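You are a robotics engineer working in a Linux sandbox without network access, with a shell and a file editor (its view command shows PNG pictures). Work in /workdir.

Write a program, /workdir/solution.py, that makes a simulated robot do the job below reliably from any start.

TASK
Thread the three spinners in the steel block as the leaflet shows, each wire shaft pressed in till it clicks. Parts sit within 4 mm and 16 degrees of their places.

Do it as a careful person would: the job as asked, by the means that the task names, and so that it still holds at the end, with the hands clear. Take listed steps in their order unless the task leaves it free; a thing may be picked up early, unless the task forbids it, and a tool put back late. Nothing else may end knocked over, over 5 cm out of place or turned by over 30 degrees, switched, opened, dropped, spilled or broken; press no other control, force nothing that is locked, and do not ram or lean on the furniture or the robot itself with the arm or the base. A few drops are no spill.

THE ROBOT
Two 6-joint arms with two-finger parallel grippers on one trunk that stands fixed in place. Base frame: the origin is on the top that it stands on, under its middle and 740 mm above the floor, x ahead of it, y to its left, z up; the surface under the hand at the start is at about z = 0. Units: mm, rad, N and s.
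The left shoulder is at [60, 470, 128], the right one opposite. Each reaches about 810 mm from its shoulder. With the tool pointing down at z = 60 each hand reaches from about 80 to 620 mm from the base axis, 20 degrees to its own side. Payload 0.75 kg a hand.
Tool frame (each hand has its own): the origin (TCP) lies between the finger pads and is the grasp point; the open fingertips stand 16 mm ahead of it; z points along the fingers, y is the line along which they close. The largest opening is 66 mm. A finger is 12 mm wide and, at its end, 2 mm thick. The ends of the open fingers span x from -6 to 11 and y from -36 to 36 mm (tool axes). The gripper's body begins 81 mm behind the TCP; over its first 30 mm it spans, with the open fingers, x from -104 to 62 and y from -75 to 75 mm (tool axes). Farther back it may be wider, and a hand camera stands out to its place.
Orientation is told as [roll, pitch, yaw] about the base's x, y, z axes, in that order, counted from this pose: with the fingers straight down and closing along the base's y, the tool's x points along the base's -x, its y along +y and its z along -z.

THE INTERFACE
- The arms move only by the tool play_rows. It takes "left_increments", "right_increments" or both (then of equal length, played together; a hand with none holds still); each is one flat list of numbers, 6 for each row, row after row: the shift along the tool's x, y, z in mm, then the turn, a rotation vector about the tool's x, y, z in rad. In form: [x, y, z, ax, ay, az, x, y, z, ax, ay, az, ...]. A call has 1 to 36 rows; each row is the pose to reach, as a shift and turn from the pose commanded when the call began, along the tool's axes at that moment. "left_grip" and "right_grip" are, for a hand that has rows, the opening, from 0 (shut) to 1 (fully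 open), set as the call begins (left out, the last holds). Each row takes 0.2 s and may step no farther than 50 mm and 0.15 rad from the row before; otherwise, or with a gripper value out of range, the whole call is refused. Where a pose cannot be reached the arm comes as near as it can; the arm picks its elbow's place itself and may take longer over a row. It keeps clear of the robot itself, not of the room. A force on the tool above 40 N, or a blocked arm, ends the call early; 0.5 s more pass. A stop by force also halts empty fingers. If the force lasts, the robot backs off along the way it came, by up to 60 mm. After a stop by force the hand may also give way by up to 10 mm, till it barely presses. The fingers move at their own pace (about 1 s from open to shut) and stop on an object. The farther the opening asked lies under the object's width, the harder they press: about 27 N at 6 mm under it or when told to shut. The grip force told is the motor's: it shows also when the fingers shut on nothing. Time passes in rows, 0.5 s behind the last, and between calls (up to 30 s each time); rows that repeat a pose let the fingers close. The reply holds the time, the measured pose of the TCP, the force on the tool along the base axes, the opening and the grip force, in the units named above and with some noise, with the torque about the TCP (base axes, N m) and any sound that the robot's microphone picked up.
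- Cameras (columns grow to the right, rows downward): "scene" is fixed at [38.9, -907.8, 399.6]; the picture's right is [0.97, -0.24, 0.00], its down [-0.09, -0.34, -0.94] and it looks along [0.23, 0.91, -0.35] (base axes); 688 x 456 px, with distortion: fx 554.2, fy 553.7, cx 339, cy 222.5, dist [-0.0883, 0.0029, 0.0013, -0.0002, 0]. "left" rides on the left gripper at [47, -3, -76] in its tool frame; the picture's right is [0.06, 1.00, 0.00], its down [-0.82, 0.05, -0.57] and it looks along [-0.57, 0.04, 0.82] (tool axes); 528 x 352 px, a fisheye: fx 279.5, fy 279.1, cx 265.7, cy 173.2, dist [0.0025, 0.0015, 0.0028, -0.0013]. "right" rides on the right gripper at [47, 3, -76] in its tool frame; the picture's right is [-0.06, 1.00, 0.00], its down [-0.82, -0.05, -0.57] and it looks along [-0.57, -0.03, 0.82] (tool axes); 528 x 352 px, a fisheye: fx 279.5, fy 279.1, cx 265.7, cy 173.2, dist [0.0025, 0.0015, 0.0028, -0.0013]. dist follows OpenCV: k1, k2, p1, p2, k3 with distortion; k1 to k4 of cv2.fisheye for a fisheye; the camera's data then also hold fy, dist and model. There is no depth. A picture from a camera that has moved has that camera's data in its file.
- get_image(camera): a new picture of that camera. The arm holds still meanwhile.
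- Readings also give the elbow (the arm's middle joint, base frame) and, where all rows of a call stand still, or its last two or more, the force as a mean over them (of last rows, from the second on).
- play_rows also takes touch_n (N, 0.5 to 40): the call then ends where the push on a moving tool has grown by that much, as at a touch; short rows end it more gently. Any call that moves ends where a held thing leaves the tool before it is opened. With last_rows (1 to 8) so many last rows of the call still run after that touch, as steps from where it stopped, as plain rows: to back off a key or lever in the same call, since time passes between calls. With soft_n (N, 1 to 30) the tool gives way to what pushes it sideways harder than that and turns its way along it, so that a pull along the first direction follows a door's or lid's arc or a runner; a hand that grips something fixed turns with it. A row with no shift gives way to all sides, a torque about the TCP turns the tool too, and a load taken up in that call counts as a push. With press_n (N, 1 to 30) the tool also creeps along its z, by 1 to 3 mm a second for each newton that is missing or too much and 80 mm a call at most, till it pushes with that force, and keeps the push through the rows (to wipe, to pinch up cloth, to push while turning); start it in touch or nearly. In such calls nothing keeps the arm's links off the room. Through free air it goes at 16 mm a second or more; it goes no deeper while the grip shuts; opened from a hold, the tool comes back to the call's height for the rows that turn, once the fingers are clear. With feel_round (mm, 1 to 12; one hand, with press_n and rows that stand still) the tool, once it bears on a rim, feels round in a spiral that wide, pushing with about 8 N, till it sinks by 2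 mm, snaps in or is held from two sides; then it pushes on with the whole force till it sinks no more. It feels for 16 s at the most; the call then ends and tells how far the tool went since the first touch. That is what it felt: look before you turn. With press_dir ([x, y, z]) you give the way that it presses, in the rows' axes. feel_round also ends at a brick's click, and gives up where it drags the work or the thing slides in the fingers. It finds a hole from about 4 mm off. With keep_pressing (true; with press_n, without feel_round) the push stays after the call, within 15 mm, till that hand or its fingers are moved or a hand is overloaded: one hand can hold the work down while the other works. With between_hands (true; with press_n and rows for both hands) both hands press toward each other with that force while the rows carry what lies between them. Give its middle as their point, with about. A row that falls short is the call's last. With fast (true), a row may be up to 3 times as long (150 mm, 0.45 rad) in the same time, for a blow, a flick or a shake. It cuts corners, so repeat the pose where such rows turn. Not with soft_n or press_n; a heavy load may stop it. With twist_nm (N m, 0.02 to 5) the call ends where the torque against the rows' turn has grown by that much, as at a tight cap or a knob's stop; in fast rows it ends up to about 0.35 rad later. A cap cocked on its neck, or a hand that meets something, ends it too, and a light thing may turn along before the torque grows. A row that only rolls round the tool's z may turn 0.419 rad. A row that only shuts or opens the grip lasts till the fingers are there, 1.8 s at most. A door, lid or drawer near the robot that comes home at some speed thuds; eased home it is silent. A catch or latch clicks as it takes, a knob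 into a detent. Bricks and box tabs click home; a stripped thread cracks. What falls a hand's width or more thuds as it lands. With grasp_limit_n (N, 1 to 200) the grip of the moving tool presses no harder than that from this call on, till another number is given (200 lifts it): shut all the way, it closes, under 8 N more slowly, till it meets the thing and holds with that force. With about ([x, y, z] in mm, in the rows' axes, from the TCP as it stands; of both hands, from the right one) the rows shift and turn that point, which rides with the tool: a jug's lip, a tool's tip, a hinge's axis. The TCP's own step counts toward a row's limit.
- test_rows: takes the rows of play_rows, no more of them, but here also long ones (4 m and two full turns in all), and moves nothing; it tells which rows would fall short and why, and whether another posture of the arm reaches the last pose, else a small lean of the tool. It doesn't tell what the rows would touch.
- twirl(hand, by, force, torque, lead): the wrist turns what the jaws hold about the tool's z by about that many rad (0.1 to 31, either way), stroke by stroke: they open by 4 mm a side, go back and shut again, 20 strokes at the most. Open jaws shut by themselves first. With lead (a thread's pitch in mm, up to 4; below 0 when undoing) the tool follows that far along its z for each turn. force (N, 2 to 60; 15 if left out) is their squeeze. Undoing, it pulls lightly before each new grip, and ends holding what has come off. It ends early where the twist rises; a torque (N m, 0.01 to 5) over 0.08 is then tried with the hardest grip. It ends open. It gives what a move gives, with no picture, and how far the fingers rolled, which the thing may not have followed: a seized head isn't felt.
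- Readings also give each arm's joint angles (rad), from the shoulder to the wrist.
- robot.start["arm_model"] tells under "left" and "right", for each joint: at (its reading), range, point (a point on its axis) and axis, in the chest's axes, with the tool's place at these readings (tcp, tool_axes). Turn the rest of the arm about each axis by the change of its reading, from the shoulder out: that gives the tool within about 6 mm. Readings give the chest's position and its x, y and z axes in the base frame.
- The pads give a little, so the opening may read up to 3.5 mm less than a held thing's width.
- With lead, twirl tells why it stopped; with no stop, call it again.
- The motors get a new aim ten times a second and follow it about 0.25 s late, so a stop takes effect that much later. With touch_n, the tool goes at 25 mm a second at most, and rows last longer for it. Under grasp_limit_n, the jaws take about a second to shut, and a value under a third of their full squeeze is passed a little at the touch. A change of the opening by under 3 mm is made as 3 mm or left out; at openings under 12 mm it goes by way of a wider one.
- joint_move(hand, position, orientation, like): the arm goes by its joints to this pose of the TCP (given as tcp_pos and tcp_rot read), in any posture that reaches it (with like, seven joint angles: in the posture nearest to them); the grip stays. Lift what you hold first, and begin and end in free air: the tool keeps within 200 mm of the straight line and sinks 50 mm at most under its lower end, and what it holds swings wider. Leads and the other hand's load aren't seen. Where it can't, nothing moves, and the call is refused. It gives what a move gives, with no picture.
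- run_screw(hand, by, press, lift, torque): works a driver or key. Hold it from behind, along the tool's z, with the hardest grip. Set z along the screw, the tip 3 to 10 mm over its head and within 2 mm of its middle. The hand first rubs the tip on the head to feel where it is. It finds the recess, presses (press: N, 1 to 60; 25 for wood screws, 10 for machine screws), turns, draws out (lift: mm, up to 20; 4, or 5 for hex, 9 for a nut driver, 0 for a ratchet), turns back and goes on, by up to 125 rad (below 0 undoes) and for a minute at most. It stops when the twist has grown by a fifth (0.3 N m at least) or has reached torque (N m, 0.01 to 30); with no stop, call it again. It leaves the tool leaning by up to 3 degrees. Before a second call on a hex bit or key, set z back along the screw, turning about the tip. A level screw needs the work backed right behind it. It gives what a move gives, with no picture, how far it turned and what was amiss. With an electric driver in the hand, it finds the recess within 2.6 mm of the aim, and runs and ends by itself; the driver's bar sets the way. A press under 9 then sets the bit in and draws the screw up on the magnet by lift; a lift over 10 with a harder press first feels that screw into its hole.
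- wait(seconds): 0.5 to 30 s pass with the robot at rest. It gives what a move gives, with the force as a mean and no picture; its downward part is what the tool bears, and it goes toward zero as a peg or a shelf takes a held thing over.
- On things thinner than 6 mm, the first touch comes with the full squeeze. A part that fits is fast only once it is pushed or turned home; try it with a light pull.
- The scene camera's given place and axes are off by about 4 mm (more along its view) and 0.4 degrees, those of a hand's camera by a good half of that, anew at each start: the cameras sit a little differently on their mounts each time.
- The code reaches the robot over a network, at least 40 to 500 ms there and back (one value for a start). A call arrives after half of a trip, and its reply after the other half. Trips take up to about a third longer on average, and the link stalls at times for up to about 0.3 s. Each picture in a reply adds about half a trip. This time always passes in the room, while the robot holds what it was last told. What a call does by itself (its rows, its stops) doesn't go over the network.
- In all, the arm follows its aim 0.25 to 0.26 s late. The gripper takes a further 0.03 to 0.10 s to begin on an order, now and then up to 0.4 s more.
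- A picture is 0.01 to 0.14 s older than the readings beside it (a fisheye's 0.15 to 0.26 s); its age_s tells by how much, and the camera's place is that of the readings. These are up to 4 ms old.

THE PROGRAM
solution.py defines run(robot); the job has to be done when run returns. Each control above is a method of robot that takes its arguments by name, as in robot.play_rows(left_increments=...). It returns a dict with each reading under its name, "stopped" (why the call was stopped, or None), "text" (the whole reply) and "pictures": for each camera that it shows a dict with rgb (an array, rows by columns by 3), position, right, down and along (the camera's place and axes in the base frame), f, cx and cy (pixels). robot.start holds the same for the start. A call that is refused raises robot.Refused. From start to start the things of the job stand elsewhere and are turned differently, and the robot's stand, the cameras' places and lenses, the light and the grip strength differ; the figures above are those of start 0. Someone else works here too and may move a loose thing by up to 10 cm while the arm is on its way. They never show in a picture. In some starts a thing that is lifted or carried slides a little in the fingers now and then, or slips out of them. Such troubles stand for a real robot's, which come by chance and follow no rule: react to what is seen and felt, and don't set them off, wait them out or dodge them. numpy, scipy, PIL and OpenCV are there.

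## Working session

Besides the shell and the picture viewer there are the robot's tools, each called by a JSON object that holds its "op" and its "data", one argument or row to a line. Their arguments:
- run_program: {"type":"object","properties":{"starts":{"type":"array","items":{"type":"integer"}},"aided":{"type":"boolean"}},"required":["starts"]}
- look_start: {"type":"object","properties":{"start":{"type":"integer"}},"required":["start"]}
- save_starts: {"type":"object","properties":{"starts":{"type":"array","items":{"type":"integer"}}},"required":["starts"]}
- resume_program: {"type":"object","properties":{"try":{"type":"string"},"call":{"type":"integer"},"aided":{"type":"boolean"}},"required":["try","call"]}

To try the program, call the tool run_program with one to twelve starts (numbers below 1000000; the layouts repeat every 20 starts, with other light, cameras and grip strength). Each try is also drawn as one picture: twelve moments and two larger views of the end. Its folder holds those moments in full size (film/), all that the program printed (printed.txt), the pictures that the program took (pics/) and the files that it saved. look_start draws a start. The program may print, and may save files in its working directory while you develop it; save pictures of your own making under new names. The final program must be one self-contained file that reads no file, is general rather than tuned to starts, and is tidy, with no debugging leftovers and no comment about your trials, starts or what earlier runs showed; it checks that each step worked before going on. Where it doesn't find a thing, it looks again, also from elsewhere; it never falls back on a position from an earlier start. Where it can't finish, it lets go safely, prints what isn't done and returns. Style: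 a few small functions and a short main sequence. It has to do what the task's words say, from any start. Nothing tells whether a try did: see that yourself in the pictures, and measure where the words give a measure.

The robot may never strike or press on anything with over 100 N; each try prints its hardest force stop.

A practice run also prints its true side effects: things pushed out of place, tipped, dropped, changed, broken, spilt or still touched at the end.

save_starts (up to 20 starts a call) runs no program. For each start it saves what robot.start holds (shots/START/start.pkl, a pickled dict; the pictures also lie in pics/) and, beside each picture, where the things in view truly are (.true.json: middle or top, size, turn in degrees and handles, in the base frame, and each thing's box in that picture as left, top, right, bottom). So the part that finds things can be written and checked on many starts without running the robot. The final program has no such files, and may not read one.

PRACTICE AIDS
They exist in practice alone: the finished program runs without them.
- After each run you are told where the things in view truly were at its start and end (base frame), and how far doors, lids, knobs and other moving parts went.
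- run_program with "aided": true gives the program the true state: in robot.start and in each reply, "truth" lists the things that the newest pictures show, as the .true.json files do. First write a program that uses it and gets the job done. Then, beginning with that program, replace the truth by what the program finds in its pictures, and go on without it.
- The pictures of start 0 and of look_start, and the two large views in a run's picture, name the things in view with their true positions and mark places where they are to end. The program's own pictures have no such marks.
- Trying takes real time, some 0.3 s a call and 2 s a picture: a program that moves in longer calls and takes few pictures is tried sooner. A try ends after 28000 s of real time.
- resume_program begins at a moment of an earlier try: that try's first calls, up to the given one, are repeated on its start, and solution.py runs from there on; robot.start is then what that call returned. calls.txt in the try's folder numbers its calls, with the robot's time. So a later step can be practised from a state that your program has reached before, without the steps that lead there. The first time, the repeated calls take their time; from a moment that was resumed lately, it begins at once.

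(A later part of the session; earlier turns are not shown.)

```bash
cd /workdir && cat src/40_calib.py src/50_room.py src/55_shapes.py
```

```text
# ---------------------------------------------------------------- self-calibration

ERROR_SPREAD = np.r_[np.radians([3.0] * 6), [3.0] * 3, np.radians([0.25] * 3)]


def features(view):
    grey = cv2.cvtColor(view.rgb, cv2.COLOR_RGB2GRAY)
    grey = np.clip(grey * (190.0 / np.percentile(grey, 97)), 0, 255).astype(np.uint8)
    free = cv2.erode(view.uncovered(), np.ones((15, 15), np.uint8))
    points, marks = cv2.SIFT_create(900, contrastThreshold=0.02, enable_precise_upscale=True).detectAndCompute(
        grey, free)
    if marks is None:
        return np.zeros((0, 2)), np.zeros((0, 128), np.float32)
    return np.array([k.pt for k in points]), np.sqrt(marks / marks.sum(1, keepdims=True))


def matches(view_a, found_a, view_b, found_b):
    """Indices of features that look alike and agree with one motion of the camera."""
    (pixels_a, marks_a), (pixels_b, marks_b) = found_a, found_b
    if min(len(marks_a), len(marks_b)) < 15:
        return np.zeros((2, 0), int)
    gap = np.sqrt(np.maximum(2 - 2 * marks_a @ marks_b.T, 0))
    best, second = np.partition(gap, 1, axis=1)[:, :2].T
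    a, b = np.arange(len(gap)), gap.argmin(1)
    rays_a, rays_b = view_a.lens.rays(pixels_a), view_b.lens.rays(pixels_b[b])
    good = (gap.argmin(0)[b] == a) & (best < 0.72 * second) & (best < 0.4) & (rays_a[:, 2] > 0.3) & (rays_b[:, 2] > 0.3)
    if good.sum() < 12:
        return np.zeros((2, 0), int)
    flat_a, flat_b = (r[good, :2] / r[good, 2:] for r in (rays_a, rays_b))
    agree = cv2.findEssentialMat(flat_a, flat_b, np.eye(3), cv2.RANSAC, 0.999, 0.004)[1]
    if agree is None or agree.sum() < 12:
        return np.zeros((2, 0), int)
    return np.array([a[good], b[good]])[:, agree[:, 0] > 0]


def tracks(views):
    """Spots seen in three views or more: (view, spot) and pixel of each sighting, and the spots' rough places."""
    found = [features(v) for v in views]
    first = np.cumsum([0] + [len(f[0]) for f in found])
    links = np.hstack([matches(views[i], found[i], views[j], found[j]) + first[[i, j], None]
                       for i in range(len(views)) for j in range(i)])
    graph = sparse.coo_matrix((np.ones(links.shape[1]), tuple(links)), (first[-1], first[-1]))
    group = sparse.csgraph.connected_components(graph, directed=False)[1]
    seen_in = np.repeat(np.arange(len(views)), np.diff(first))
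    pixels = np.vstack([f[0] for f in found])
    rays = np.vstack([v.rays(f[0]) for v, f in zip(views, found)])
    origins = np.array([v.p for v in views])[seen_in]
    sightings, spots = [], []
    for g in np.flatnonzero(np.bincount(group) >= 3):
        members = np.flatnonzero(group == g)
        members = members[np.bincount(seen_in[members])[seen_in[members]] == 1]
        if len(members) < 3 or np.ptp(origins[members], axis=0).max() < 40:
            continue
        spot = crossing(origins[members], rays[members])
        if np.median((unit(spot - origins[members]) * rays[members]).sum(1)) > 0.99 and abs(spot[2] - 100) < 300:
            sightings += [(seen_in[m], len(spots), m) for m in members]
            spots.append(spot)
    view, spot, member = np.array(sightings, int).reshape(-1, 3).T
    return view, spot, pixels[member], np.array(spots)


def camera_poses(views, hands, errors):
    poses = [true_camera(v.hand, *v.read, errors[hands.index(v.hand)]) for v in views]
    return np.array([p for p, _ in poses]), np.array([R for _, R in poses])


def calibrate(hands, views):
    """Bundle adjustment of both arms' joint offsets and camera mounts. Gives the spots and the misfit in pixels."""
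    view, spot, pixels, spots = tracks(views)
    errors, spread = np.array([h.errors for h in hands]), np.tile(ERROR_SPREAD, len(hands))
    lens = views[0].lens
    for step in range(16):
        p, R = camera_poses(views, hands, errors)
        moved = [camera_poses(views, hands, errors + 1e-5 * d.reshape(errors.shape)) for d in np.eye(errors.size)]
        by_error = np.stack([np.hstack([p1 - p, rotvec(R1 @ flip(R))]) / 1e-5 for p1, R1 in moved], -1)
        arm = spots[spot] - p[view]
        local = apply(flip(R[view]), arm)
        misfit = pixels - lens.pixels(local)
        by_spot = np.stack([(lens.pixels(local + 1e-3 * d) - pixels + misfit) / 1e-3 for d in np.eye(3)], -1) @ flip(R[view])
        size = np.linalg.norm(misfit, axis=1)
        weight = (1 / 0.3 / np.sqrt(1 + (size / max(0.4, 20 * 0.6 ** step)) ** 2))[:, None, None]
        A = np.concatenate([-by_spot, np.cross(by_spot, arm[:, None])], -1) @ by_error[view] * weight
        B, r = by_spot * weight, misfit[..., None] * weight
        sums = sparse.csr_matrix((np.ones(len(spot)), (spot, np.arange(len(spot)))))
        BB, BA, Br = ((sums @ (flip(B) @ M).reshape(len(spot), -1)).reshape(len(spots), 3, -1) for M in (B, A, r))
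        BB = np.linalg.inv(BB + 1e-4 * np.eye(3))
        normal = (flip(A) @ A).sum(0) - (flip(BA) @ BB @ BA).sum(0) + np.diag(spread ** -2)
        pull = (flip(A) @ r).sum(0) - (flip(BA) @ BB @ Br).sum(0) - (errors.ravel() / spread ** 2)[:, None]
        change = np.linalg.solve(normal, pull)
        spots += (BB @ (Br - BA @ change))[..., 0]
        errors += change.reshape(errors.shape)
    for hand, e in zip(hands, errors):
        hand.errors = e
    for v in views:
        v.locate()
    return spots[np.bincount(spot, size < 1.0) >= 3], float(np.median(size))


def table_grey(views):
    """The table's colour in these pictures."""
    pixels, found = np.mgrid[4:528:8, 4:352:8].T.reshape(-1, 2), []
    for view in views:
        x, y = view.on_level(pixels, 0.0)[:, :2].T
        found.append(view.rgb[pixels[:, 1], pixels[:, 0]][(abs(x - 280) < 180) & (abs(y) < 480) & (view.uncovered()[pixels[:, 1], pixels[:, 0]] > 0)])
    colours = np.vstack(found) + 1.0
    warmth = colours[:, 0] / colours[:, 2]
    return np.median(colours[warmth < 1.1 * np.percentile(warmth, 30)], 0)


# ---------------------------------------------------------------- clearance of gripper and arm

class Solid:
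    """A convex piece of the gripper in the tool's frame; jaw tells which way it travels on opening."""

    def __init__(self, corners, jaw=0):
        hull = ConvexHull(corners)
        self.faces, self.jaw = np.unique(hull.equations.round(6), axis=0), jaw
        self.outline = np.unique(np.linspace(corners[:, None], corners[None], 5).reshape(-1, 3), axis=0)
        self.outline = self.outline[(abs(self.outline @ self.faces[:, :3].T + self.faces[:, 3]) < 0.01).sum(1) >= 2]

    def gap(self, points, opening):
        offset = self.faces[:, 3] - self.faces[:, 1] * self.jaw * opening / 2
        return (points @ self.faces[:, :3].T.astype(points.dtype) + offset.astype(points.dtype)).max(-1)

    def hit(self, origin, rays, opening, margin):
        """How far along each ray this piece begins, grown by the margin; infinity where the ray misses."""
        height = self.faces[:, :3] @ (origin - [0, self.jaw * opening / 2, 0]) + self.faces[:, 3] - margin
        slope = rays @ self.faces[:, :3].T
        at = -height / np.where(slope == 0, 1e-9, slope)
        enter, leave = np.where(slope < 0, at, 0).max(-1), np.where(slope >= 0, at, np.inf).min(-1)
        return np.where(enter < leave, enter, np.inf)

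    def edges(self, opening):
        return self.outline + [0, self.jaw * opening / 2, 0]


FINGERS = [Solid(corners * [1, jaw, 1], jaw) for corners in (
    np.vstack([grid((-5, 9.5), (0, 3), 16), grid((-30, 30), (0, 40), -73)]),
    grid((-30, 30), (14, 42), (-42, -73))) for jaw in (1, -1)]
GRIPPER = FINGERS + [Solid(grid((-25, 25), (-79, 79), (-103, -72))), Solid(grid((20, 64), (-12, 12), (-96, -71))),
                     Solid(grid((-121, -35), (-25, 25), (-143, -95))), Solid(grid((-42, 40), (-40, 40), (-235, -100)))]
FOREARM_RADIUS = 45.0


def rod(a, b, radius, spacing=5.0):
    """Balls (x, y, z, radius) along a line."""
    a, b = np.asarray(a, float), np.asarray(b, float)
    points = np.linspace(a, b, int(np.linalg.norm(b - a) / spacing) + 2)
    return np.c_[points, np.broadcast_to(radius, len(points))]


class Slab:
    """A box in the room: its middle, its axes and half its size."""

    def __init__(self, middle, axes, half):
        self.middle, self.axes, self.half = np.asarray(middle, float), axes, np.asarray(half, float)

    def gap(self, points):
        return (abs((points - self.middle) @ self.axes) - self.half).max(-1)


WALL = Slab((0, 1085, 0), np.eye(3), (2000, 500, 2000))


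def segment_gap(points, a, b):
    """Distances (poses by points) from the segments a-b."""
    along, off = (b - a)[:, None], points - a[:, None]
    share = np.clip((off * along).sum(-1) / (along ** 2).sum(-1), 0, 1)
    return np.linalg.norm(off - share[..., None] * along, axis=-1)


class Room:
    """What one hand has to keep clear of: balls (x, y, z, radius), slabs, the table and the robot."""

    def __init__(self, hand, other, balls=(), slabs=()):
        p, _, elbow, wrist = other.arm.forward(other.joints)
        robot = [rod((0, 0, 0), (-150, 0, 500), 60, 40), rod(other.arm.shoulder, elbow, 70, 50),
                 rod(elbow, wrist, 60, 50), rod(wrist, p, 110, 50), np.r_[hand.arm.shoulder - 40 * UP, 70][None]]
        self.hand, self.balls, self.slabs = hand, np.vstack(robot + list(balls)), [WALL] + list(slabs)

    def to_slabs(self, points):
        return np.min([points[..., 2]] + [s.gap(points) for s in self.slabs], 0)

    def gaps(self, q, opening, load=None):
        """For each posture: the least gap of the fingers with their load (balls in the tool's frame), and of the rest."""
        p, R, elbow, wrist = self.hand.arm.forward(q)
        centres, radii = self.balls[:, :3], self.balls[:, 3]
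        near = np.linalg.norm(centres - (p + wrist)[:, None] / 2, axis=-1).min(0) < 220 + radii
        local = ((centres[near] - p[:, None]) @ R).astype(np.float32)
        gaps = [np.minimum((solid.gap(local, opening) - radii[near]).min(1, initial=99),
                           self.to_slabs(p[:, None] + solid.edges(opening) @ flip(R)).min(1)) for solid in GRIPPER]
        gaps.append(np.minimum((segment_gap(centres, elbow, wrist) - radii).min(1),
                               self.to_slabs(np.linspace(elbow, wrist, 7, axis=1)).min(1)) - FOREARM_RADIUS)
        front = np.minimum(gaps[0], gaps[1])
        for ball in () if load is None else load:
            front = np.min([front, (np.linalg.norm(local - ball[:3], axis=-1) - radii[near]).min(1, initial=99) - ball[3],
                            self.to_slabs(p + R @ ball[:3]) - ball[3]], 0)
        return front, np.min(gaps[2:], 0)

    def room_at(self, q, opening, load=None):
        """The least gap of anything on the arm; far below zero outside the arm's limits."""
        fine, gap = self.hand.arm.allows(q, 0.02), np.full(len(q), -99.0)
        if fine.any():
            front, rest = self.gaps(q[fine], opening, load)
            gap[fine] = np.minimum(front, rest - 4)
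        return gap

    def route(self, goal, load=None, wanted=22.0):
        """Postures to pass on the way to a goal, with more room the farther they are from both ends."""
        ends, opening, rng = np.array([self.hand.joints, goal]), self.hand.opening, np.random.default_rng(0)
        lever = np.array([500.0, 500, 400, 200, 220, 130])
        at_ends = np.maximum(self.room_at(ends, opening, load), -5) - 1

        def free(q):
            away = np.linalg.norm((q[:, None] - ends) * lever, axis=-1)
            return self.room_at(q, opening, load) > np.minimum(wanted, (at_ends + 0.08 * away).min(1))

        p, R = self.hand.arm.forward(ends)[:2]
        nodes = np.vstack([ends] + [self.hand.arm.inverse(p + rise * UP - back * R[..., 2], R)
                                    for rise in (0, 25, 60, 120, 200) for back in (0, 40) if rise or back])
        for spread in (0.0, 0.25, 0.5, 0.9):
            more = ends[0] + rng.uniform(size=(int(spread * 160), 1)) * (goal - ends[0]) + [0, -0.2, -0.1, 0, 0, 0]
            nodes = np.vstack([nodes, more + spread * rng.normal(size=more.shape) * [0.7, 0.7, 0.7, 1, 0.7, 1]])
            nodes = nodes[np.r_[True, True, free(nodes[2:])]]
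            way = shortest_way(nodes, lever, lambda a, b: free(np.linspace(a, b, int(np.linalg.norm((b - a) * lever) / 12) + 3)[1:-1]).all())
            if way is not None:
                return way
        raise Stopped('no free way')

    def travel(self, goal, load=None, step=36.0):
        self.hand.swing(self.route(goal, load), step=step)


def shortest_way(nodes, scale, passable):
    """The nodes after the first on the shortest way to the second; links are checked only as they come up."""
    length = np.linalg.norm((nodes[:, None] - nodes) * scale, axis=-1) + 30
    checked = set()
    for _ in range(150):
        before = sparse.csgraph.dijkstra(length, indices=1, return_predecessors=True)[1]
        if before[0] < 0:
            return None
        way = [0]
        while way[-1] != 1:
            way.append(before[way[-1]])
        for a, b in zip(way, way[1:]):
            if (a, b) not in checked and not passable(nodes[a], nodes[b]):
                length[a, b] = length[b, a] = 0
                break
            checked.add((a, b))
        else:
            return nodes[way[1:]]


# ---------------------------------------------------------------- what the things look like

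# Mean and spread of log brightness, log red/green and log green/blue, with the table as the grey of 125.
MATERIALS = {
    'grey': ((-0.10, 0.00, 0.00), (0.35, 0.03, 0.035)),
    'wood': ((0.02, 0.17, 0.31), (0.28, 0.035, 0.07)),
    'white': ((0.40, 0.02, 0.03), (0.18, 0.03, 0.045)),
    'black': ((-0.90, 0.07, 0.09), (0.32, 0.07, 0.11)),
    'brass': ((-0.32, 0.25, 0.77), (0.38, 0.06, 0.17)),
    'purple': ((-0.45, 0.30, -0.57), (0.40, 0.08, 0.17)),
    'green': ((-0.64, -0.28, 0.90), (0.42, 0.11, 0.25)),
    'orange': ((-0.66, 0.66, 0.68), (0.42, 0.11, 0.22)),
    'red': ((-0.50, 0.93, 0.14), (0.32, 0.19, 0.10)),
    'yellow': ((-0.06, 0.14, 1.05), (0.25, 0.035, 0.22)),
}


def colour_features(rgb):
    red, green, blue = np.moveaxis(np.log((rgb + 8.0) / 133), -1, 0)
    return np.stack([(red + green + blue) / 3, red - green, green - blue], -1)


def belief_tables():
    """For each material, how sure a colour (in steps of 4) is to be of it."""
    grid = colour_features(np.mgrid[2:256:4, 2:256:4, 2:256:4].reshape(3, -1).T)
    odds = {name: (1 + (((grid - mean) / spread) ** 2).sum(1) / 8) ** -5.5 / np.prod(spread)
            for name, (mean, spread) in MATERIALS.items()}
    total = sum(odds.values())
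    tables = {name: (o / total).astype(np.float32) for name, o in odds.items()}
    tables['steel'] = tables['grey'] + tables['white'] + 0.5 * tables['black']
    tables['silver'] = 0.3 * tables['grey'] + tables['white']
    return tables


BELIEF = belief_tables()


def belief(rgb, material):
    step = np.clip(rgb, 0, 255).astype(np.int32) >> 2
    return BELIEF[material][(step[..., 0] << 12) + (step[..., 1] << 6) + step[..., 2]]


class Piece:
    """A convex piece of a thing, and at how many spots its outline is looked for.

    A piece that faces one way is a mark on the surface; one of two points is a thin line.
    """

    def __init__(self, points, material, spots, weight=1.0, faces=None):
        self.points, self.material, self.spots = np.asarray(points, float), material, spots
        self.weight, self.faces = weight, faces
        self.hull = ConvexHull(self.points) if faces is None and len(points) > 2 else None

    def skin(self):
        """Small balls all over its surface."""
        if len(self.points) == 2:
            return rod(*self.points, 1.0, 3.0)
        corners = self.points[self.hull.simplices]
        points = np.linspace(corners, np.roll(corners, 1, 1), 12).reshape(-1, 3)
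        points = points[np.unique(points // 4.5, axis=0, return_index=True)[1]]
        return np.c_[points, np.full(len(points), 0.5)]


def lathe(*profile):
    """Points of a body that is round about z, from (radius, height) pairs."""
    angle = np.arange(24) * np.pi / 12
    return np.vstack([np.c_[r * np.cos(angle + k / 8), r * np.sin(angle + k / 8), np.full(24, z)]
                      for k, (r, z) in enumerate(profile)])


def holes(height):
    return [Piece(lathe((2.0, z)), 'hole', 10, 0.5, faces) for z, faces in ((height - 0.5, UP), (0.5, -UP))]


def spoon(tip_x=7.75, tip_z=10.5, slant=0.49, length=46.4, width=32.7, taper=0.21, bow=2.9, cup=2.7):
    """Points of the blade's cupped, egg-shaped shell; it hangs toward +x."""
    ring, angle = np.repeat([1.0, 0.85, 0.55], 40), np.tile(np.arange(40) * np.pi / 20, 3)
    along, across = ring * np.cos(angle), ring * np.sin(angle)
    across = across * (1 + taper * along)
    flat = np.c_[bow * (1 - along ** 2) - cup * across ** 2, across * width / 2, -(1 + along) * length / 2]
    return flat @ about(1, -slant).T + [tip_x, 0, tip_z]


class Shape:
    """A kind of thing: its pieces in its own frame, whose z runs up the hole from the lower mouth."""

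    def __init__(self, kind, colour, pieces):
        self.kind, self.colour, self.pieces = kind, colour, pieces
        self.points = np.vstack([piece.points for piece in pieces])
        self.middle = (pieces[0].points.min(0) + pieces[0].points.max(0)) / 2
        self.balls = np.vstack([np.zeros((0, 4))] + [piece.skin() for piece in pieces if piece.faces is None])

    def __str__(self):
        return f'{self.colour} {self.kind}'


def bead(colour):
    height = np.linspace(-6, 6, 11)
    return Shape('bead', colour, [Piece(lathe(*zip(np.sqrt(6.5 ** 2 - height ** 2), height + 6)), colour, 32)] + holes(12))


def skirt(colour):
    return Shape('skirt', colour, [Piece(lathe((14.3, 2.5), (14.8, 11), (12, 23), (7.9, 34)), colour, 48, 0.4),
                                   Piece(lathe((7.5, 34), (7.5, 46.5), (6, 48)), colour, 32)] + holes(48)[:1])


def blade(colour):
    return Shape('blade', colour, [Piece(spoon(), 'brass' if colour == 'gold' else 'silver', 60),
                                   Piece(lathe((4.5, 0), (4.5, 14)), 'brass', 28)] + holes(14))


WEIGHT = Shape('weight', 'brass', [Piece(lathe((5.4, 0), (6.5, 2), (7, 6), (6.8, 13), (5.9, 20), (3.2, 26)), 'brass', 44)] + holes(26))
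WIRE_TIP, EYE_END = 142.0, -17.0
WIRE = Shape('wire', 'steel', [Piece(lathe((4.25, 0), (4.25, 40.6)), 'steel', 40), Piece(lathe((5.75, -3), (5.75, 0)), 'brass', 16),
                               Piece(lathe((4.0, 40.6), (1.5, 44.7)), 'brass', 12),
                               Piece([(0, 0, 47), (0, 0, WIRE_TIP)], 'steel', 30)])


# ---------------------------------------------------------------- fitting a shape's outline to pictures

FAN = np.stack([f(np.arange(48) * np.pi / 24) for f in (np.cos, np.sin)], 1)


def outline(shape, eyes):
    """Spots on a shape's outline as seen from these eyes (in its frame), their outward normals and their weights."""
    ahead = unit(unit(shape.points - eyes[:, None]).mean(1))
    aside = unit(np.cross(ahead, [0.31, 0.52, 0.8]))
    fan = FAN @ np.stack([aside, np.cross(ahead, aside)], 1)
    each = np.arange(len(eyes))[:, None]

    def flat(points):
        rays = points - eyes[:, None]
        return rays / np.maximum(rays @ ahead[..., None], 1.0)

    spots, normals, limits = [], [], []
    for piece in shape.pieces:
        reach = flat(piece.points) @ flip(fan)
        corners = piece.points[reach.argmax(1)]
        sides = np.roll(corners, -1, 1) - corners
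        length = np.linalg.norm(flat(corners + sides) - flat(corners), axis=-1) + 1e-12
        ends = length.cumsum(1)
        at = (np.arange(piece.spots) + 0.5) / piece.spots * ends[:, -1:]
        k = (at[..., None] > ends[:, None]).sum(-1)
        spots.append(corners[each, k] + sides[each, k] * (1 - (ends[each, k] - at) / length[each, k])[..., None])
        normals.append(unit(np.cross(sides[each, k], spots[-1] - eyes[:, None])))
        limits.append(reach.max(1)[:, None] + 0.002)
    weights = []
    for piece, on_piece in zip(shape.pieces, spots):
        reach = flat(on_piece) @ flip(fan)
        weight = np.full(on_piece.shape[:2], piece.weight)
        if piece.faces is not None:
            weight *= unit(eyes[:, None] - on_piece) @ piece.faces > 0.3
        for other, limit in zip(shape.pieces, limits):
            if other is not piece and other.hull:
                if piece.faces is None or not np.isclose(other.points[:, 2], piece.points[0, 2], atol=0.6).any():
                    weight *= ~(reach < limit).all(-1)
        weights.append(weight)
    return np.concatenate(spots, 1), np.concatenate(normals, 1), np.concatenate(weights, 1)


def edge_signs(piece, colours):
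    """How much each step (of 0.6 pixels) along the normals looks like this piece's outline, from 0 to 1."""
    bright = colours[..., 4:-4, :].mean(-1) + 30
    if len(piece.points) == 2:
        colours = ndimage.uniform_filter1d(colours, 3, axis=1)
        left, right = (colours[..., 4:-4, :] - colours[..., s, :] for s in (slice(None, -8), slice(8, None)))
        ridge = np.sqrt(np.maximum((left * right).sum(-1), 0)) / bright
        return ridge ** 2 / (ridge ** 2 + 0.15 ** 2)
    change = colours[..., 5:-3, :] - colours[..., 3:-5, :]
    if piece.material == 'hole':
        edge = np.maximum(change.mean(-1), 0) / bright
        return edge ** 2 / (edge ** 2 + 0.15 ** 2)
    edge = np.linalg.norm(change, axis=-1) / bright
    own = belief(colours, piece.material)
    inside, outside = (own[..., :-8] + own[..., 2:-6]) / 2, (own[..., 8:] + own[..., 6:-2]) / 2
    return edge ** 2 / (edge ** 2 + 0.15 ** 2) * (0.12 + 0.88 * inside) * (1 - 0.7 * outside)


def read_outline(shape, p, R, views, blur, grown=0.0):
    """For each spot of the outline: pose lever, how far out the edge seems (pixels), its trust, its weight, its match."""
    eyes = (np.array([v.p for v in views]) - p) @ R
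    spots, normals, weights = outline(shape, eyes)
    pixel = np.linalg.norm(spots - eyes[:, None], axis=-1, keepdims=True) / 280
    reach = int(blur * 2.4 / 0.6) + 1
    steps = 0.6 * np.arange(-reach - 4, reach + 5)
    colours, seen = [], []
    for view, at, out in zip(views, p + spots @ R.T, normals * pixel @ R.T):
        start = view.pixels(at)
        where = (start[:, None] + (steps + grown)[:, None] * (view.pixels(at + out) - start)[:, None]).astype(np.float32)
        colours.append(cv2.remap(view.balanced(), where[..., 0], where[..., 1], cv2.INTER_LINEAR))
        seen.append(cv2.remap(view.uncovered(), where[..., 0], where[..., 1], cv2.INTER_NEAREST))
    colours, seen, steps = np.array(colours, np.float32), np.array(seen, bool), steps[4:-4]
    parts = np.split(colours, np.cumsum([piece.spots for piece in shape.pieces])[:-1], 1)
    signs = np.concatenate([edge_signs(*pair) for pair in zip(shape.pieces, parts)], 1) * seen[..., 4:-4]
    weights = weights * seen[..., reach + 2:reach + 7].all(-1)
    odds = signs ** 2 * np.exp(-0.5 * (steps / blur) ** 2) + 1e-9
    total = odds.sum(-1)
    mean = odds @ steps / total
    sharp = np.clip(1 - (odds @ steps ** 2 / total - mean ** 2) / blur ** 2, 0.4, 1)
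    levers = np.concatenate([normals, np.cross(spots - shape.middle, normals)], -1) / pixel
    match = signs[..., reach - 1:reach + 2].max(-1)
    return levers, mean / sharp, sharp * total / (total + 0.03 * blur), weights, match


class Sighting:
    """A shape's pose, with how well it matches the pictures and how well they pin it down."""

    def __init__(self, shape, p, R):
        self.shape, self.p, self.R = shape, np.array(p, float), np.array(R, float)
        self.match, self.score, self.spread = 0.0, 0.0, np.full(6, np.inf)

    def at(self, local):
        return self.p + np.asarray(local, float) @ self.R.T

    def depth_of(self, points):
        """How far inside the thing each point lies; below zero outside."""
        local = np.c_[(points - self.p) @ self.R, np.ones(len(points))]
        return np.max([-(local @ piece.hull.equations.T).max(1) for piece in self.shape.pieces if piece.hull], 0)

    def in_frame(self, p, R):
        """The same pose, told in the frame (p, R)."""
        return Sighting(self.shape, (self.p - p) @ R, R.T @ self.R)

    def from_frame(self, p, R):
        return Sighting(self.shape, p + R @ self.p, R @ self.R)

    @property
    def balls(self):
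        return np.c_[self.at(self.shape.balls[:, :3]), self.shape.balls[:, 3]]

    @property
    def middle(self):
        return self.at(self.shape.middle)

    @property
    def axis(self):
        return self.R[:, 2]


def fit(guess, views, shift=8.0, swivel=0.4, blurs=(4, 3, 2, 1.5, 1, 1, 1), axes=np.eye(3)):
    """The pose near a guess at which the outline meets the edges in the pictures.

    shift and swivel tell how far off the guess may be, along and about the given axes.
    """
    shape, middle, R, grown = guess.shape, guess.middle, guess.R, 0.0
    own = guess.R.T @ axes
    prior = block_diag(*(own / np.square(leeway) @ own.T for leeway in (shift, swivel)), 0.3 ** -2)
    for blur in blurs:
        levers, offsets, trust, weights, match = read_outline(shape, middle - R @ shape.middle, R, views, blur, grown)
        levers = np.concatenate([levers, np.ones_like(levers[..., :1])], -1).reshape(-1, 7)
        weighted = levers.T * (trust * weights).ravel() / blur ** 2
        normal = weighted @ levers + prior
        moved = np.r_[(middle - guess.middle) @ guess.R, rotvec(guess.R.T @ R), grown]
        step = np.linalg.solve(normal, weighted @ offsets.ravel() - prior @ moved)
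        middle, R, grown = middle + R @ step[:3], R @ turn(step[3:6]), grown + step[6]
    found = Sighting(shape, middle - R @ shape.middle, R)
    found.match = (match * weights).sum() / (weights.sum() + 2)
    found.spread = np.sqrt(np.diag(np.linalg.inv(normal)))[:6]
    return found


def share_of(material, points, views):
    """The share of these points (a set for each picture) that show this material."""
    beliefs = []
    for view, own in zip(views, points):
        where = view.pixels(own)[None].astype(np.float32)
        clear = cv2.remap(view.uncovered(), where, None, cv2.INTER_NEAREST) > 0
        beliefs.extend(belief(cv2.remap(view.balanced(), where, None, cv2.INTER_LINEAR)[clear], material))
    return (np.sum(beliefs) + 0.3) / (len(beliefs) + 1)


def contrast(seen, views):
    """How well a sighting's pieces are filled with their colours, and what lies round the main piece is not."""
    spots, normals, _ = outline(seen.shape, (np.array([v.p for v in views]) - seen.p) @ seen.R)
    main, filled = seen.shape.pieces[0], []
    for piece, rim in zip(seen.shape.pieces, np.split(spots, np.cumsum([p.spots for p in seen.shape.pieces]), 1)):
        if piece.hull:
            middle = piece.points.mean(0)
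            filled.append(share_of(piece.material, seen.at(middle + np.hstack([0.3 * (rim - middle), 0.7 * (rim - middle)])), views))
    return np.prod(filled) ** (1 / len(filled)) * (1 - share_of(main.material, seen.at(spots + 3 * normals)[:, :main.spots], views))


def best_fit(guesses, views, **options):
    """Of the fits that start from these guesses, the one whose outline and colours agree best with the pictures."""
    fits = [fit(guess, views, **options) for guess in guesses]
    for seen in fits:
        seen.score = seen.match * contrast(seen, views)
    return max(fits, key=lambda s: s.score)


# The tilts (degrees, about the thing's y) at which each kind comes to rest, and the headings tried for each.
RESTS = {'bead': [(0, 1)], 'weight': [(0, 1), (90, 8)], 'skirt': [(0, 1), (100, 8)], 'blade': [(-50, 10), (120, 10)],
         'wire': [(90, 24)]}


def best_views(views, point, count=7):
    """The nearest pictures that show this point."""
    def shows(view):
        return (abs(view.pixels(point) - view.lens.centre) < [250, 162]).all() and np.isinf(
            view.to_fingers(unit(point - view.p)[None], 2.0))[0]
    return sorted(filter(shows, views), key=lambda v: np.linalg.norm(v.p - point))[:count]


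def identify(shape, point, views):
    """The best pose of a shape whose middle is near this point, however it may lie."""
    pixel = np.mean([np.linalg.norm(v.p - point) for v in views]) / 280
    coarse = np.maximum(np.array([5.0, 4.0, 3.0, 2.0]) / pixel * np.ptp(shape.pieces[0].points, axis=0).max() / 45, 2)
    poses = [about(2, 2 * np.pi * k / count) @ about(1, np.radians(tilt))
             for tilt, count in RESTS[shape.kind] for k in range(count)]
    swivel = 0.01 if shape.kind == 'bead' else 0.4
    rough = [fit(Sighting(shape, point - R @ shape.middle, R), views, swivel=swivel, blurs=[*coarse, 1.5]) for R in poses]
    return best_fit(sorted(rough, key=lambda s: -s.match)[:3], views, swivel=swivel, blurs=(2, 2, 1.5, 1, 1, 1))
```

```bash
cd /workdir && cat src/58_recipe.py src/60_survey.py src/62_finding.py src/64_bench.py
```

```text
# ---------------------------------------------------------------- the leaflet's recipe

SKIRTS = {colour: skirt(colour) for colour in ('purple', 'green', 'orange')}
BEADS = {colour: bead(colour) for colour in ('white', 'yellow', 'black', 'purple', 'red')}
GOLD, SILVER = blade('gold'), blade('silver')
# The leaflet's steps in their order: what goes on the wire at each label.
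STEPS = [{'purple': WIRE, 'green': WIRE, 'orange': WIRE},
         SKIRTS,
         {'purple': WEIGHT, 'green': WEIGHT, 'orange': WEIGHT},
         {'purple': BEADS['white'], 'green': BEADS['yellow'], 'orange': BEADS['black']},
         {'purple': BEADS['purple'], 'green': GOLD, 'orange': GOLD},
         {'purple': SILVER, 'green': BEADS['red'], 'orange': BEADS['white']},
         {'purple': BEADS['red']}]
# The way the blades point, from the direction purple to orange.
BLADE_HEADING = np.radians(-21.0)


# ---------------------------------------------------------------- the survey of the table

SURVEY_HEIGHT = 240.0
# x, y, heading and lean (degrees) of the right hand; the left hand's poses are their mirror images.
SURVEY_POSES = [(300, -60, 60, 15), (170, -10, 10, 5), (200, -70, -30, 35), (320, -40, -90, -15), (430, -70, -70, -20),
                (430, -150, -100, 5), (430, -250, -70, -30), (330, -280, 0, 0), (440, -170, 20, 60), (180, -160, 20, 15),
                (290, -430, 60, 25), (420, -330, 140, 15), (440, -380, 100, -15), (220, -410, 10, -5)]


def parked(hand):
    return hand.arm.inverse(np.array([260.0, -400.0 * hand.side, 280.0]), tool_axes(0.0))


def survey(hands):
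    """Pictures of the whole table from well above the tallest things."""
    views, slabs = [], [Slab((300, 0, 0), np.eye(3), (300, 600, 180))]
    for hand, other in (hands, hands[::-1]):
        Room(hand, other, slabs=slabs).travel(parked(hand))
    for hand, other in (hands, hands[::-1]):
        room = Room(hand, other, slabs=slabs)
        for x, y, heading, lean in SURVEY_POSES:
            axes = tool_axes(np.radians(heading * hand.side), np.radians(lean))
            room.travel(hand.arm.inverse(np.array([x, y * hand.side, SURVEY_HEIGHT]), axes))
            views.append(hand.look())
        room.travel(parked(hand))
    return views


# ---------------------------------------------------------------- finding things in the survey's pictures

CELL = 3.0
GROUND = np.mgrid[60:570:CELL, -560:580:CELL].transpose(1, 2, 0)


def from_above(views, height, materials):
    """For each material, a map of how much the pictures agree that it is there at this height."""
    points = np.dstack([GROUND, np.full(GROUND.shape[:2], height)])
    sums, total = np.zeros((len(materials),) + GROUND.shape[:2]), 0.3
    for view in views:
        where = view.pixels(points).astype(np.float32)
        colours = cv2.remap(view.balanced(), where[..., 0], where[..., 1], cv2.INTER_LINEAR)
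        weight = cv2.remap(view.uncovered(), where[..., 0], where[..., 1], cv2.INTER_NEAREST) * np.minimum(
            (view.p[2] - height) / np.linalg.norm(points - view.p, axis=-1) + 0.1, 1) ** 4
        sums += [weight * belief(colours, m) for m in materials]
        total = total + weight
    return dict(zip(materials, sums / total))


def pattern_pose(maps, pattern, headings):
    """Where a pattern of patches (material, x range, y range, weight) fits the maps best: position and axes."""
    grid, best = np.mgrid[-168:169:CELL, -168:169:CELL].transpose(1, 2, 0), []
    for R in about(2, np.radians(headings)):
        x, y = np.moveaxis(grid @ R[:2, :2], -1, 0)
        kernels = {material: 0 for material, *_ in pattern}
        for material, xs, ys, weight in pattern:
            patch = (x > xs[0]) & (x < xs[1]) & (y > ys[0]) & (y < ys[1])
            kernels[material] += patch * weight / patch.sum()
        score = sum(cv2.filter2D(maps[m], -1, k, borderType=cv2.BORDER_CONSTANT) for m, k in kernels.items())
        best.append((score.max(), np.r_[GROUND.reshape(-1, 2)[score.argmax()], 0], R))
    return max(best, key=lambda b: b[0])[1:]


def marks(colour, x):
    """The hole and the coloured label of one station of the block."""
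    return [Piece(lathe((4.8, BLOCK_TOP)) + [x, 0, 0], 'hole', 24, faces=UP),
            Piece(grid((x - 25, x + 25), (-27, -19), BLOCK_TOP + 0.4), colour, 40, faces=UP)]


STATIONS = {'purple': -95.0, 'green': 0.0, 'orange': 95.0}
BLOCK_TOP, BOARD_TOP, RACK_TOP = 22.0, 12.0, 26.0
BLOCK = Shape('block', 'steel', [Piece(grid((-130, 130), (-30, 30), (0, BLOCK_TOP)), 'steel', 60, 0.15)]
              + [piece for station in STATIONS.items() for piece in marks(*station)])
BOARD = Shape('board', 'wooden', [Piece(grid((-110, 110), (-100, 100), (0, BOARD_TOP)), 'wood', 120, 0.3),
                                  Piece(grid((-107, -95), (-45, 45), BOARD_TOP), 'white', 60, faces=UP)])
# x, y and top of the pegs on the left and on the right board, and the places in the rack.
PEGS = {-1: [(x, y, top) for x, top in ((5, 70), (-70, 32)) for y in (-62, 0, 62)],
        1: [(55, y, 78) for y in (-62, 0, 62)] + [(-18, y, 30) for y in (-46, 0, 46)] + [(-70, y, 30) for y in (-69, -23, 23, 69)]}
RACK = [(85.0, y, RACK_TOP + 3) for y in (-62, 0, 62)]


def find_board(views, wood, side):
    own = {'wood': wood * (GROUND[..., 1] * side < 0)}
    pattern = [('wood', (-110, 110), (-100, 100), 2.4), ('wood', (-122, 122), (-112, 112), -2.0)]
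    guess = Sighting(BOARD, *pattern_pose(own, pattern, np.arange(-44, 45, 4)))
    return fit(guess, best_views(views, guess.middle, 12), swivel=(1e-3, 1e-3, 0.05))


def find_block(views):
    pattern = [(colour, (x - 25 - rim, x + 25 + rim), (-27 - rim, -19 + rim), weight)
               for colour, x in STATIONS.items() for rim, weight in ((0, 1.0), (9, -1.0))]
    guess = Sighting(BLOCK, *pattern_pose(from_above(views, BLOCK_TOP, list(STATIONS)), pattern, np.arange(0, 360, 4)))
    return fit(guess, best_views(views, guess.middle, 12), swivel=(1e-3, 1e-3, 0.05))


def find_leaflet(spots):
    """The slab that the leaflet on its stand fills, from the spots of the calibration that lie on it."""
    spots = spots[(spots[:, 0] > 400) & (spots[:, 2] > 20) & (abs(spots[:, 1]) < 400)]
    rows = np.c_[spots[:, 1:], np.ones(len(spots))]
    plane = least_squares(lambda c: rows @ c - spots[:, 0], [0, 0.57, 480], loss='cauchy').x
    back = unit([1, -plane[0], -plane[1]])
    along = unit(np.cross(UP, back))
    on_it = spots[abs(rows @ plane - spots[:, 0]) < 3]
    y = np.percentile(on_it[:, 1], [0.5, 99.5]).mean()
    return Slab(np.array([plane[0] * y + plane[2], y, 0]) + 100 * back, np.c_[back, along, np.cross(back, along)], (102, 215, 330))


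def blobs(maps, radius, count):
    """The middles of the strongest round patches of this radius, in maps of one material at several heights."""
    strength = np.array([cv2.GaussianBlur(m, (0, 0), radius / CELL / 1.6) - cv2.GaussianBlur(m, (0, 0), radius / CELL * 1.3)
                         for m in maps.values()])
    best, height = strength.max(0), np.array(list(maps))[strength.argmax(0)]
    peaks = (best == ndimage.maximum_filter(best, int(radius / CELL) * 2 + 1)) & (best > 0.02)
    return np.c_[GROUND[peaks], height[peaks]][np.argsort(-best[peaks])][:count]


def find_parts(views, shapes, likely, known):
    """The best sightings of these shapes (one for each entry), off the known things. likely rates a shape at a point."""
    materials = sorted({shape.pieces[0].material for shape in shapes})
    maps, found = {h: from_above(views, h, materials) for h in (8.0, 19.0, 28.0, 40.0)}, []

    def vacant(points):
        return all(thing.depth_of(np.atleast_2d(points)).max() < -1.5 for thing in known + found)

    for shape in sorted(set(shapes), key=lambda s: (s.kind == 'bead', s is SILVER, s is WEIGHT, str(s))):
        main = shape.pieces[0]
        points = blobs({h: m[main.material] for h, m in maps.items()}, np.ptp(main.points[:, 1]) / 2, 60)
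        points = [p for p in points if likely(shape, p) and vacant(p) and len(best_views(views, p)) > 1]
        tried = [identify(shape, p, best_views(views, p)) for p in points[:shapes.count(shape) + 3]]
        for seen in sorted(tried, key=lambda s: -s.score * likely(shape, s.middle + 3 * UP)):
            cores = seen.at([piece.points.mean(0) for piece in shape.pieces if piece.hull])
            if seen.score > 0.05 and vacant(cores) and sum(f.shape is shape for f in found) < shapes.count(shape):
                found.append(seen)
    return found


# ---------------------------------------------------------------- what is known of the table

def upright(thing, height):
    """The same thing, level and at this height."""
    return Sighting(thing.shape, np.r_[thing.p[:2], height], about(2, np.arctan2(thing.R[1, 0], thing.R[0, 0])))


class Bench:
    """The two hands, the fixtures, the loose parts and what is on each wire so far."""

    def __init__(self, hands):
        self.hands, self.stacks, self.loose = hands, {colour: [] for colour in STATIONS}, []
        self.views, self.boards, self.block, self.leaflet = [], {}, None, None

    def other(self, hand):
        return self.hands[hand is self.hands[0]]

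    def take_stock(self, views):
        """Finds the fixtures and all the parts that aren't threaded yet in the pictures of a survey."""
        wood = from_above(views, BOARD_TOP, ['wood'])['wood']
        self.views, self.boards = views, {side: find_board(views, wood, side) for side in PEGS}
        self.block = find_block(views)
        wanted = [shape for colour, stack in self.stacks.items()
                  for shape in [step[colour] for step in STEPS if colour in step][len(stack):]]
        racked = [fit(Sighting(WIRE, p, np.eye(3)), best_views(views, p + 50 * UP), 3.0, 0.03) for p in self.boards[-1].at(RACK)]
        wires = sorted(racked, key=lambda w: -w.match)[:wanted.count(WIRE)]
        self.loose = wires + find_parts(views, [s for s in wanted if s is not WIRE], self.likely, wires + self.threaded())

    def likely(self, shape, point):
        """Nil inside the leaflet, the block and the boards' labels, and low far from the board that a shape belongs to."""
        barred = [Slab(board.at((-101, 0, 0)), board.R, (6, 45, BOARD_TOP + 2)) for board in self.boards.values()]
        barred += [self.leaflet, Slab(self.block.p, self.block.R, (130, 30, BLOCK_TOP))]
        home = self.boards[1 if shape.kind in ('bead', 'blade') else -1]
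        return all(slab.gap(point) > 0 for slab in barred) * (1.0 if np.linalg.norm(point - home.p) < 280 else 0.4)

    def level(self):
        """Tilts and lifts the frame so that the things rest at the known heights of table, boards, pegs and rack."""
        feet = [self.block.p] + [board.at((-101, 0, 0)) for board in self.boards.values()]
        for thing in self.loose:
            points = thing.at(thing.shape.points)
            foot = points[points[:, 2].argmin()]
            rests = np.array([RACK_TOP] if thing.shape is WIRE else [0, BOARD_TOP, 20.0])
            feet.append(foot - UP * rests[abs(foot[2] - self.block.p[2] - rests).argmin()])
        rows = np.c_[np.array(feet)[:, :2], np.ones(len(feet))]
        plane = least_squares(lambda c: rows @ c - np.array(feet)[:, 2], [0, 0, self.block.p[2]], loss='cauchy').x
        p, R = plane[2] * UP, turn([plane[1], -plane[0], 0])
        for arm in (hand.arm for hand in self.hands):
            arm.shoulder, arm.axes = (arm.shoulder - p) @ R, R.T @ arm.axes
        for view in self.views:
            view.locate()
        self.loose = [thing.in_frame(p, R) for thing in self.loose]
        self.block = upright(self.block.in_frame(p, R), 0)
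        self.boards = {side: upright(board.in_frame(p, R), 0) for side, board in self.boards.items()}

    def threaded(self):
        return [thing for stack in self.stacks.values() for thing in stack]

    def hole(self, colour):
        return self.block.at((STATIONS[colour], 0, BLOCK_TOP))

    def room(self, hand, but=None):
        """What this hand has to keep clear of, leaving out one thing."""
        balls = [thing.balls for thing in self.loose + self.threaded() if thing is not but]
        balls += [rod(board.at((x, y, BOARD_TOP)), board.at((x, y, top - 3.5)), 3.5)
                  for side, board in self.boards.items() for x, y, top in PEGS[side]]
        slabs = [Slab(board.p, board.R, (110, 100, BOARD_TOP)) for board in self.boards.values()]
        slabs += [Slab(self.boards[-1].at((84, 0, 0)), self.boards[-1].R, (13, 86, RACK_TOP)),
                  Slab(self.block.p, self.block.R, (130, 30, BLOCK_TOP)), self.leaflet]
        return Room(hand, self.other(hand), balls, slabs)
```

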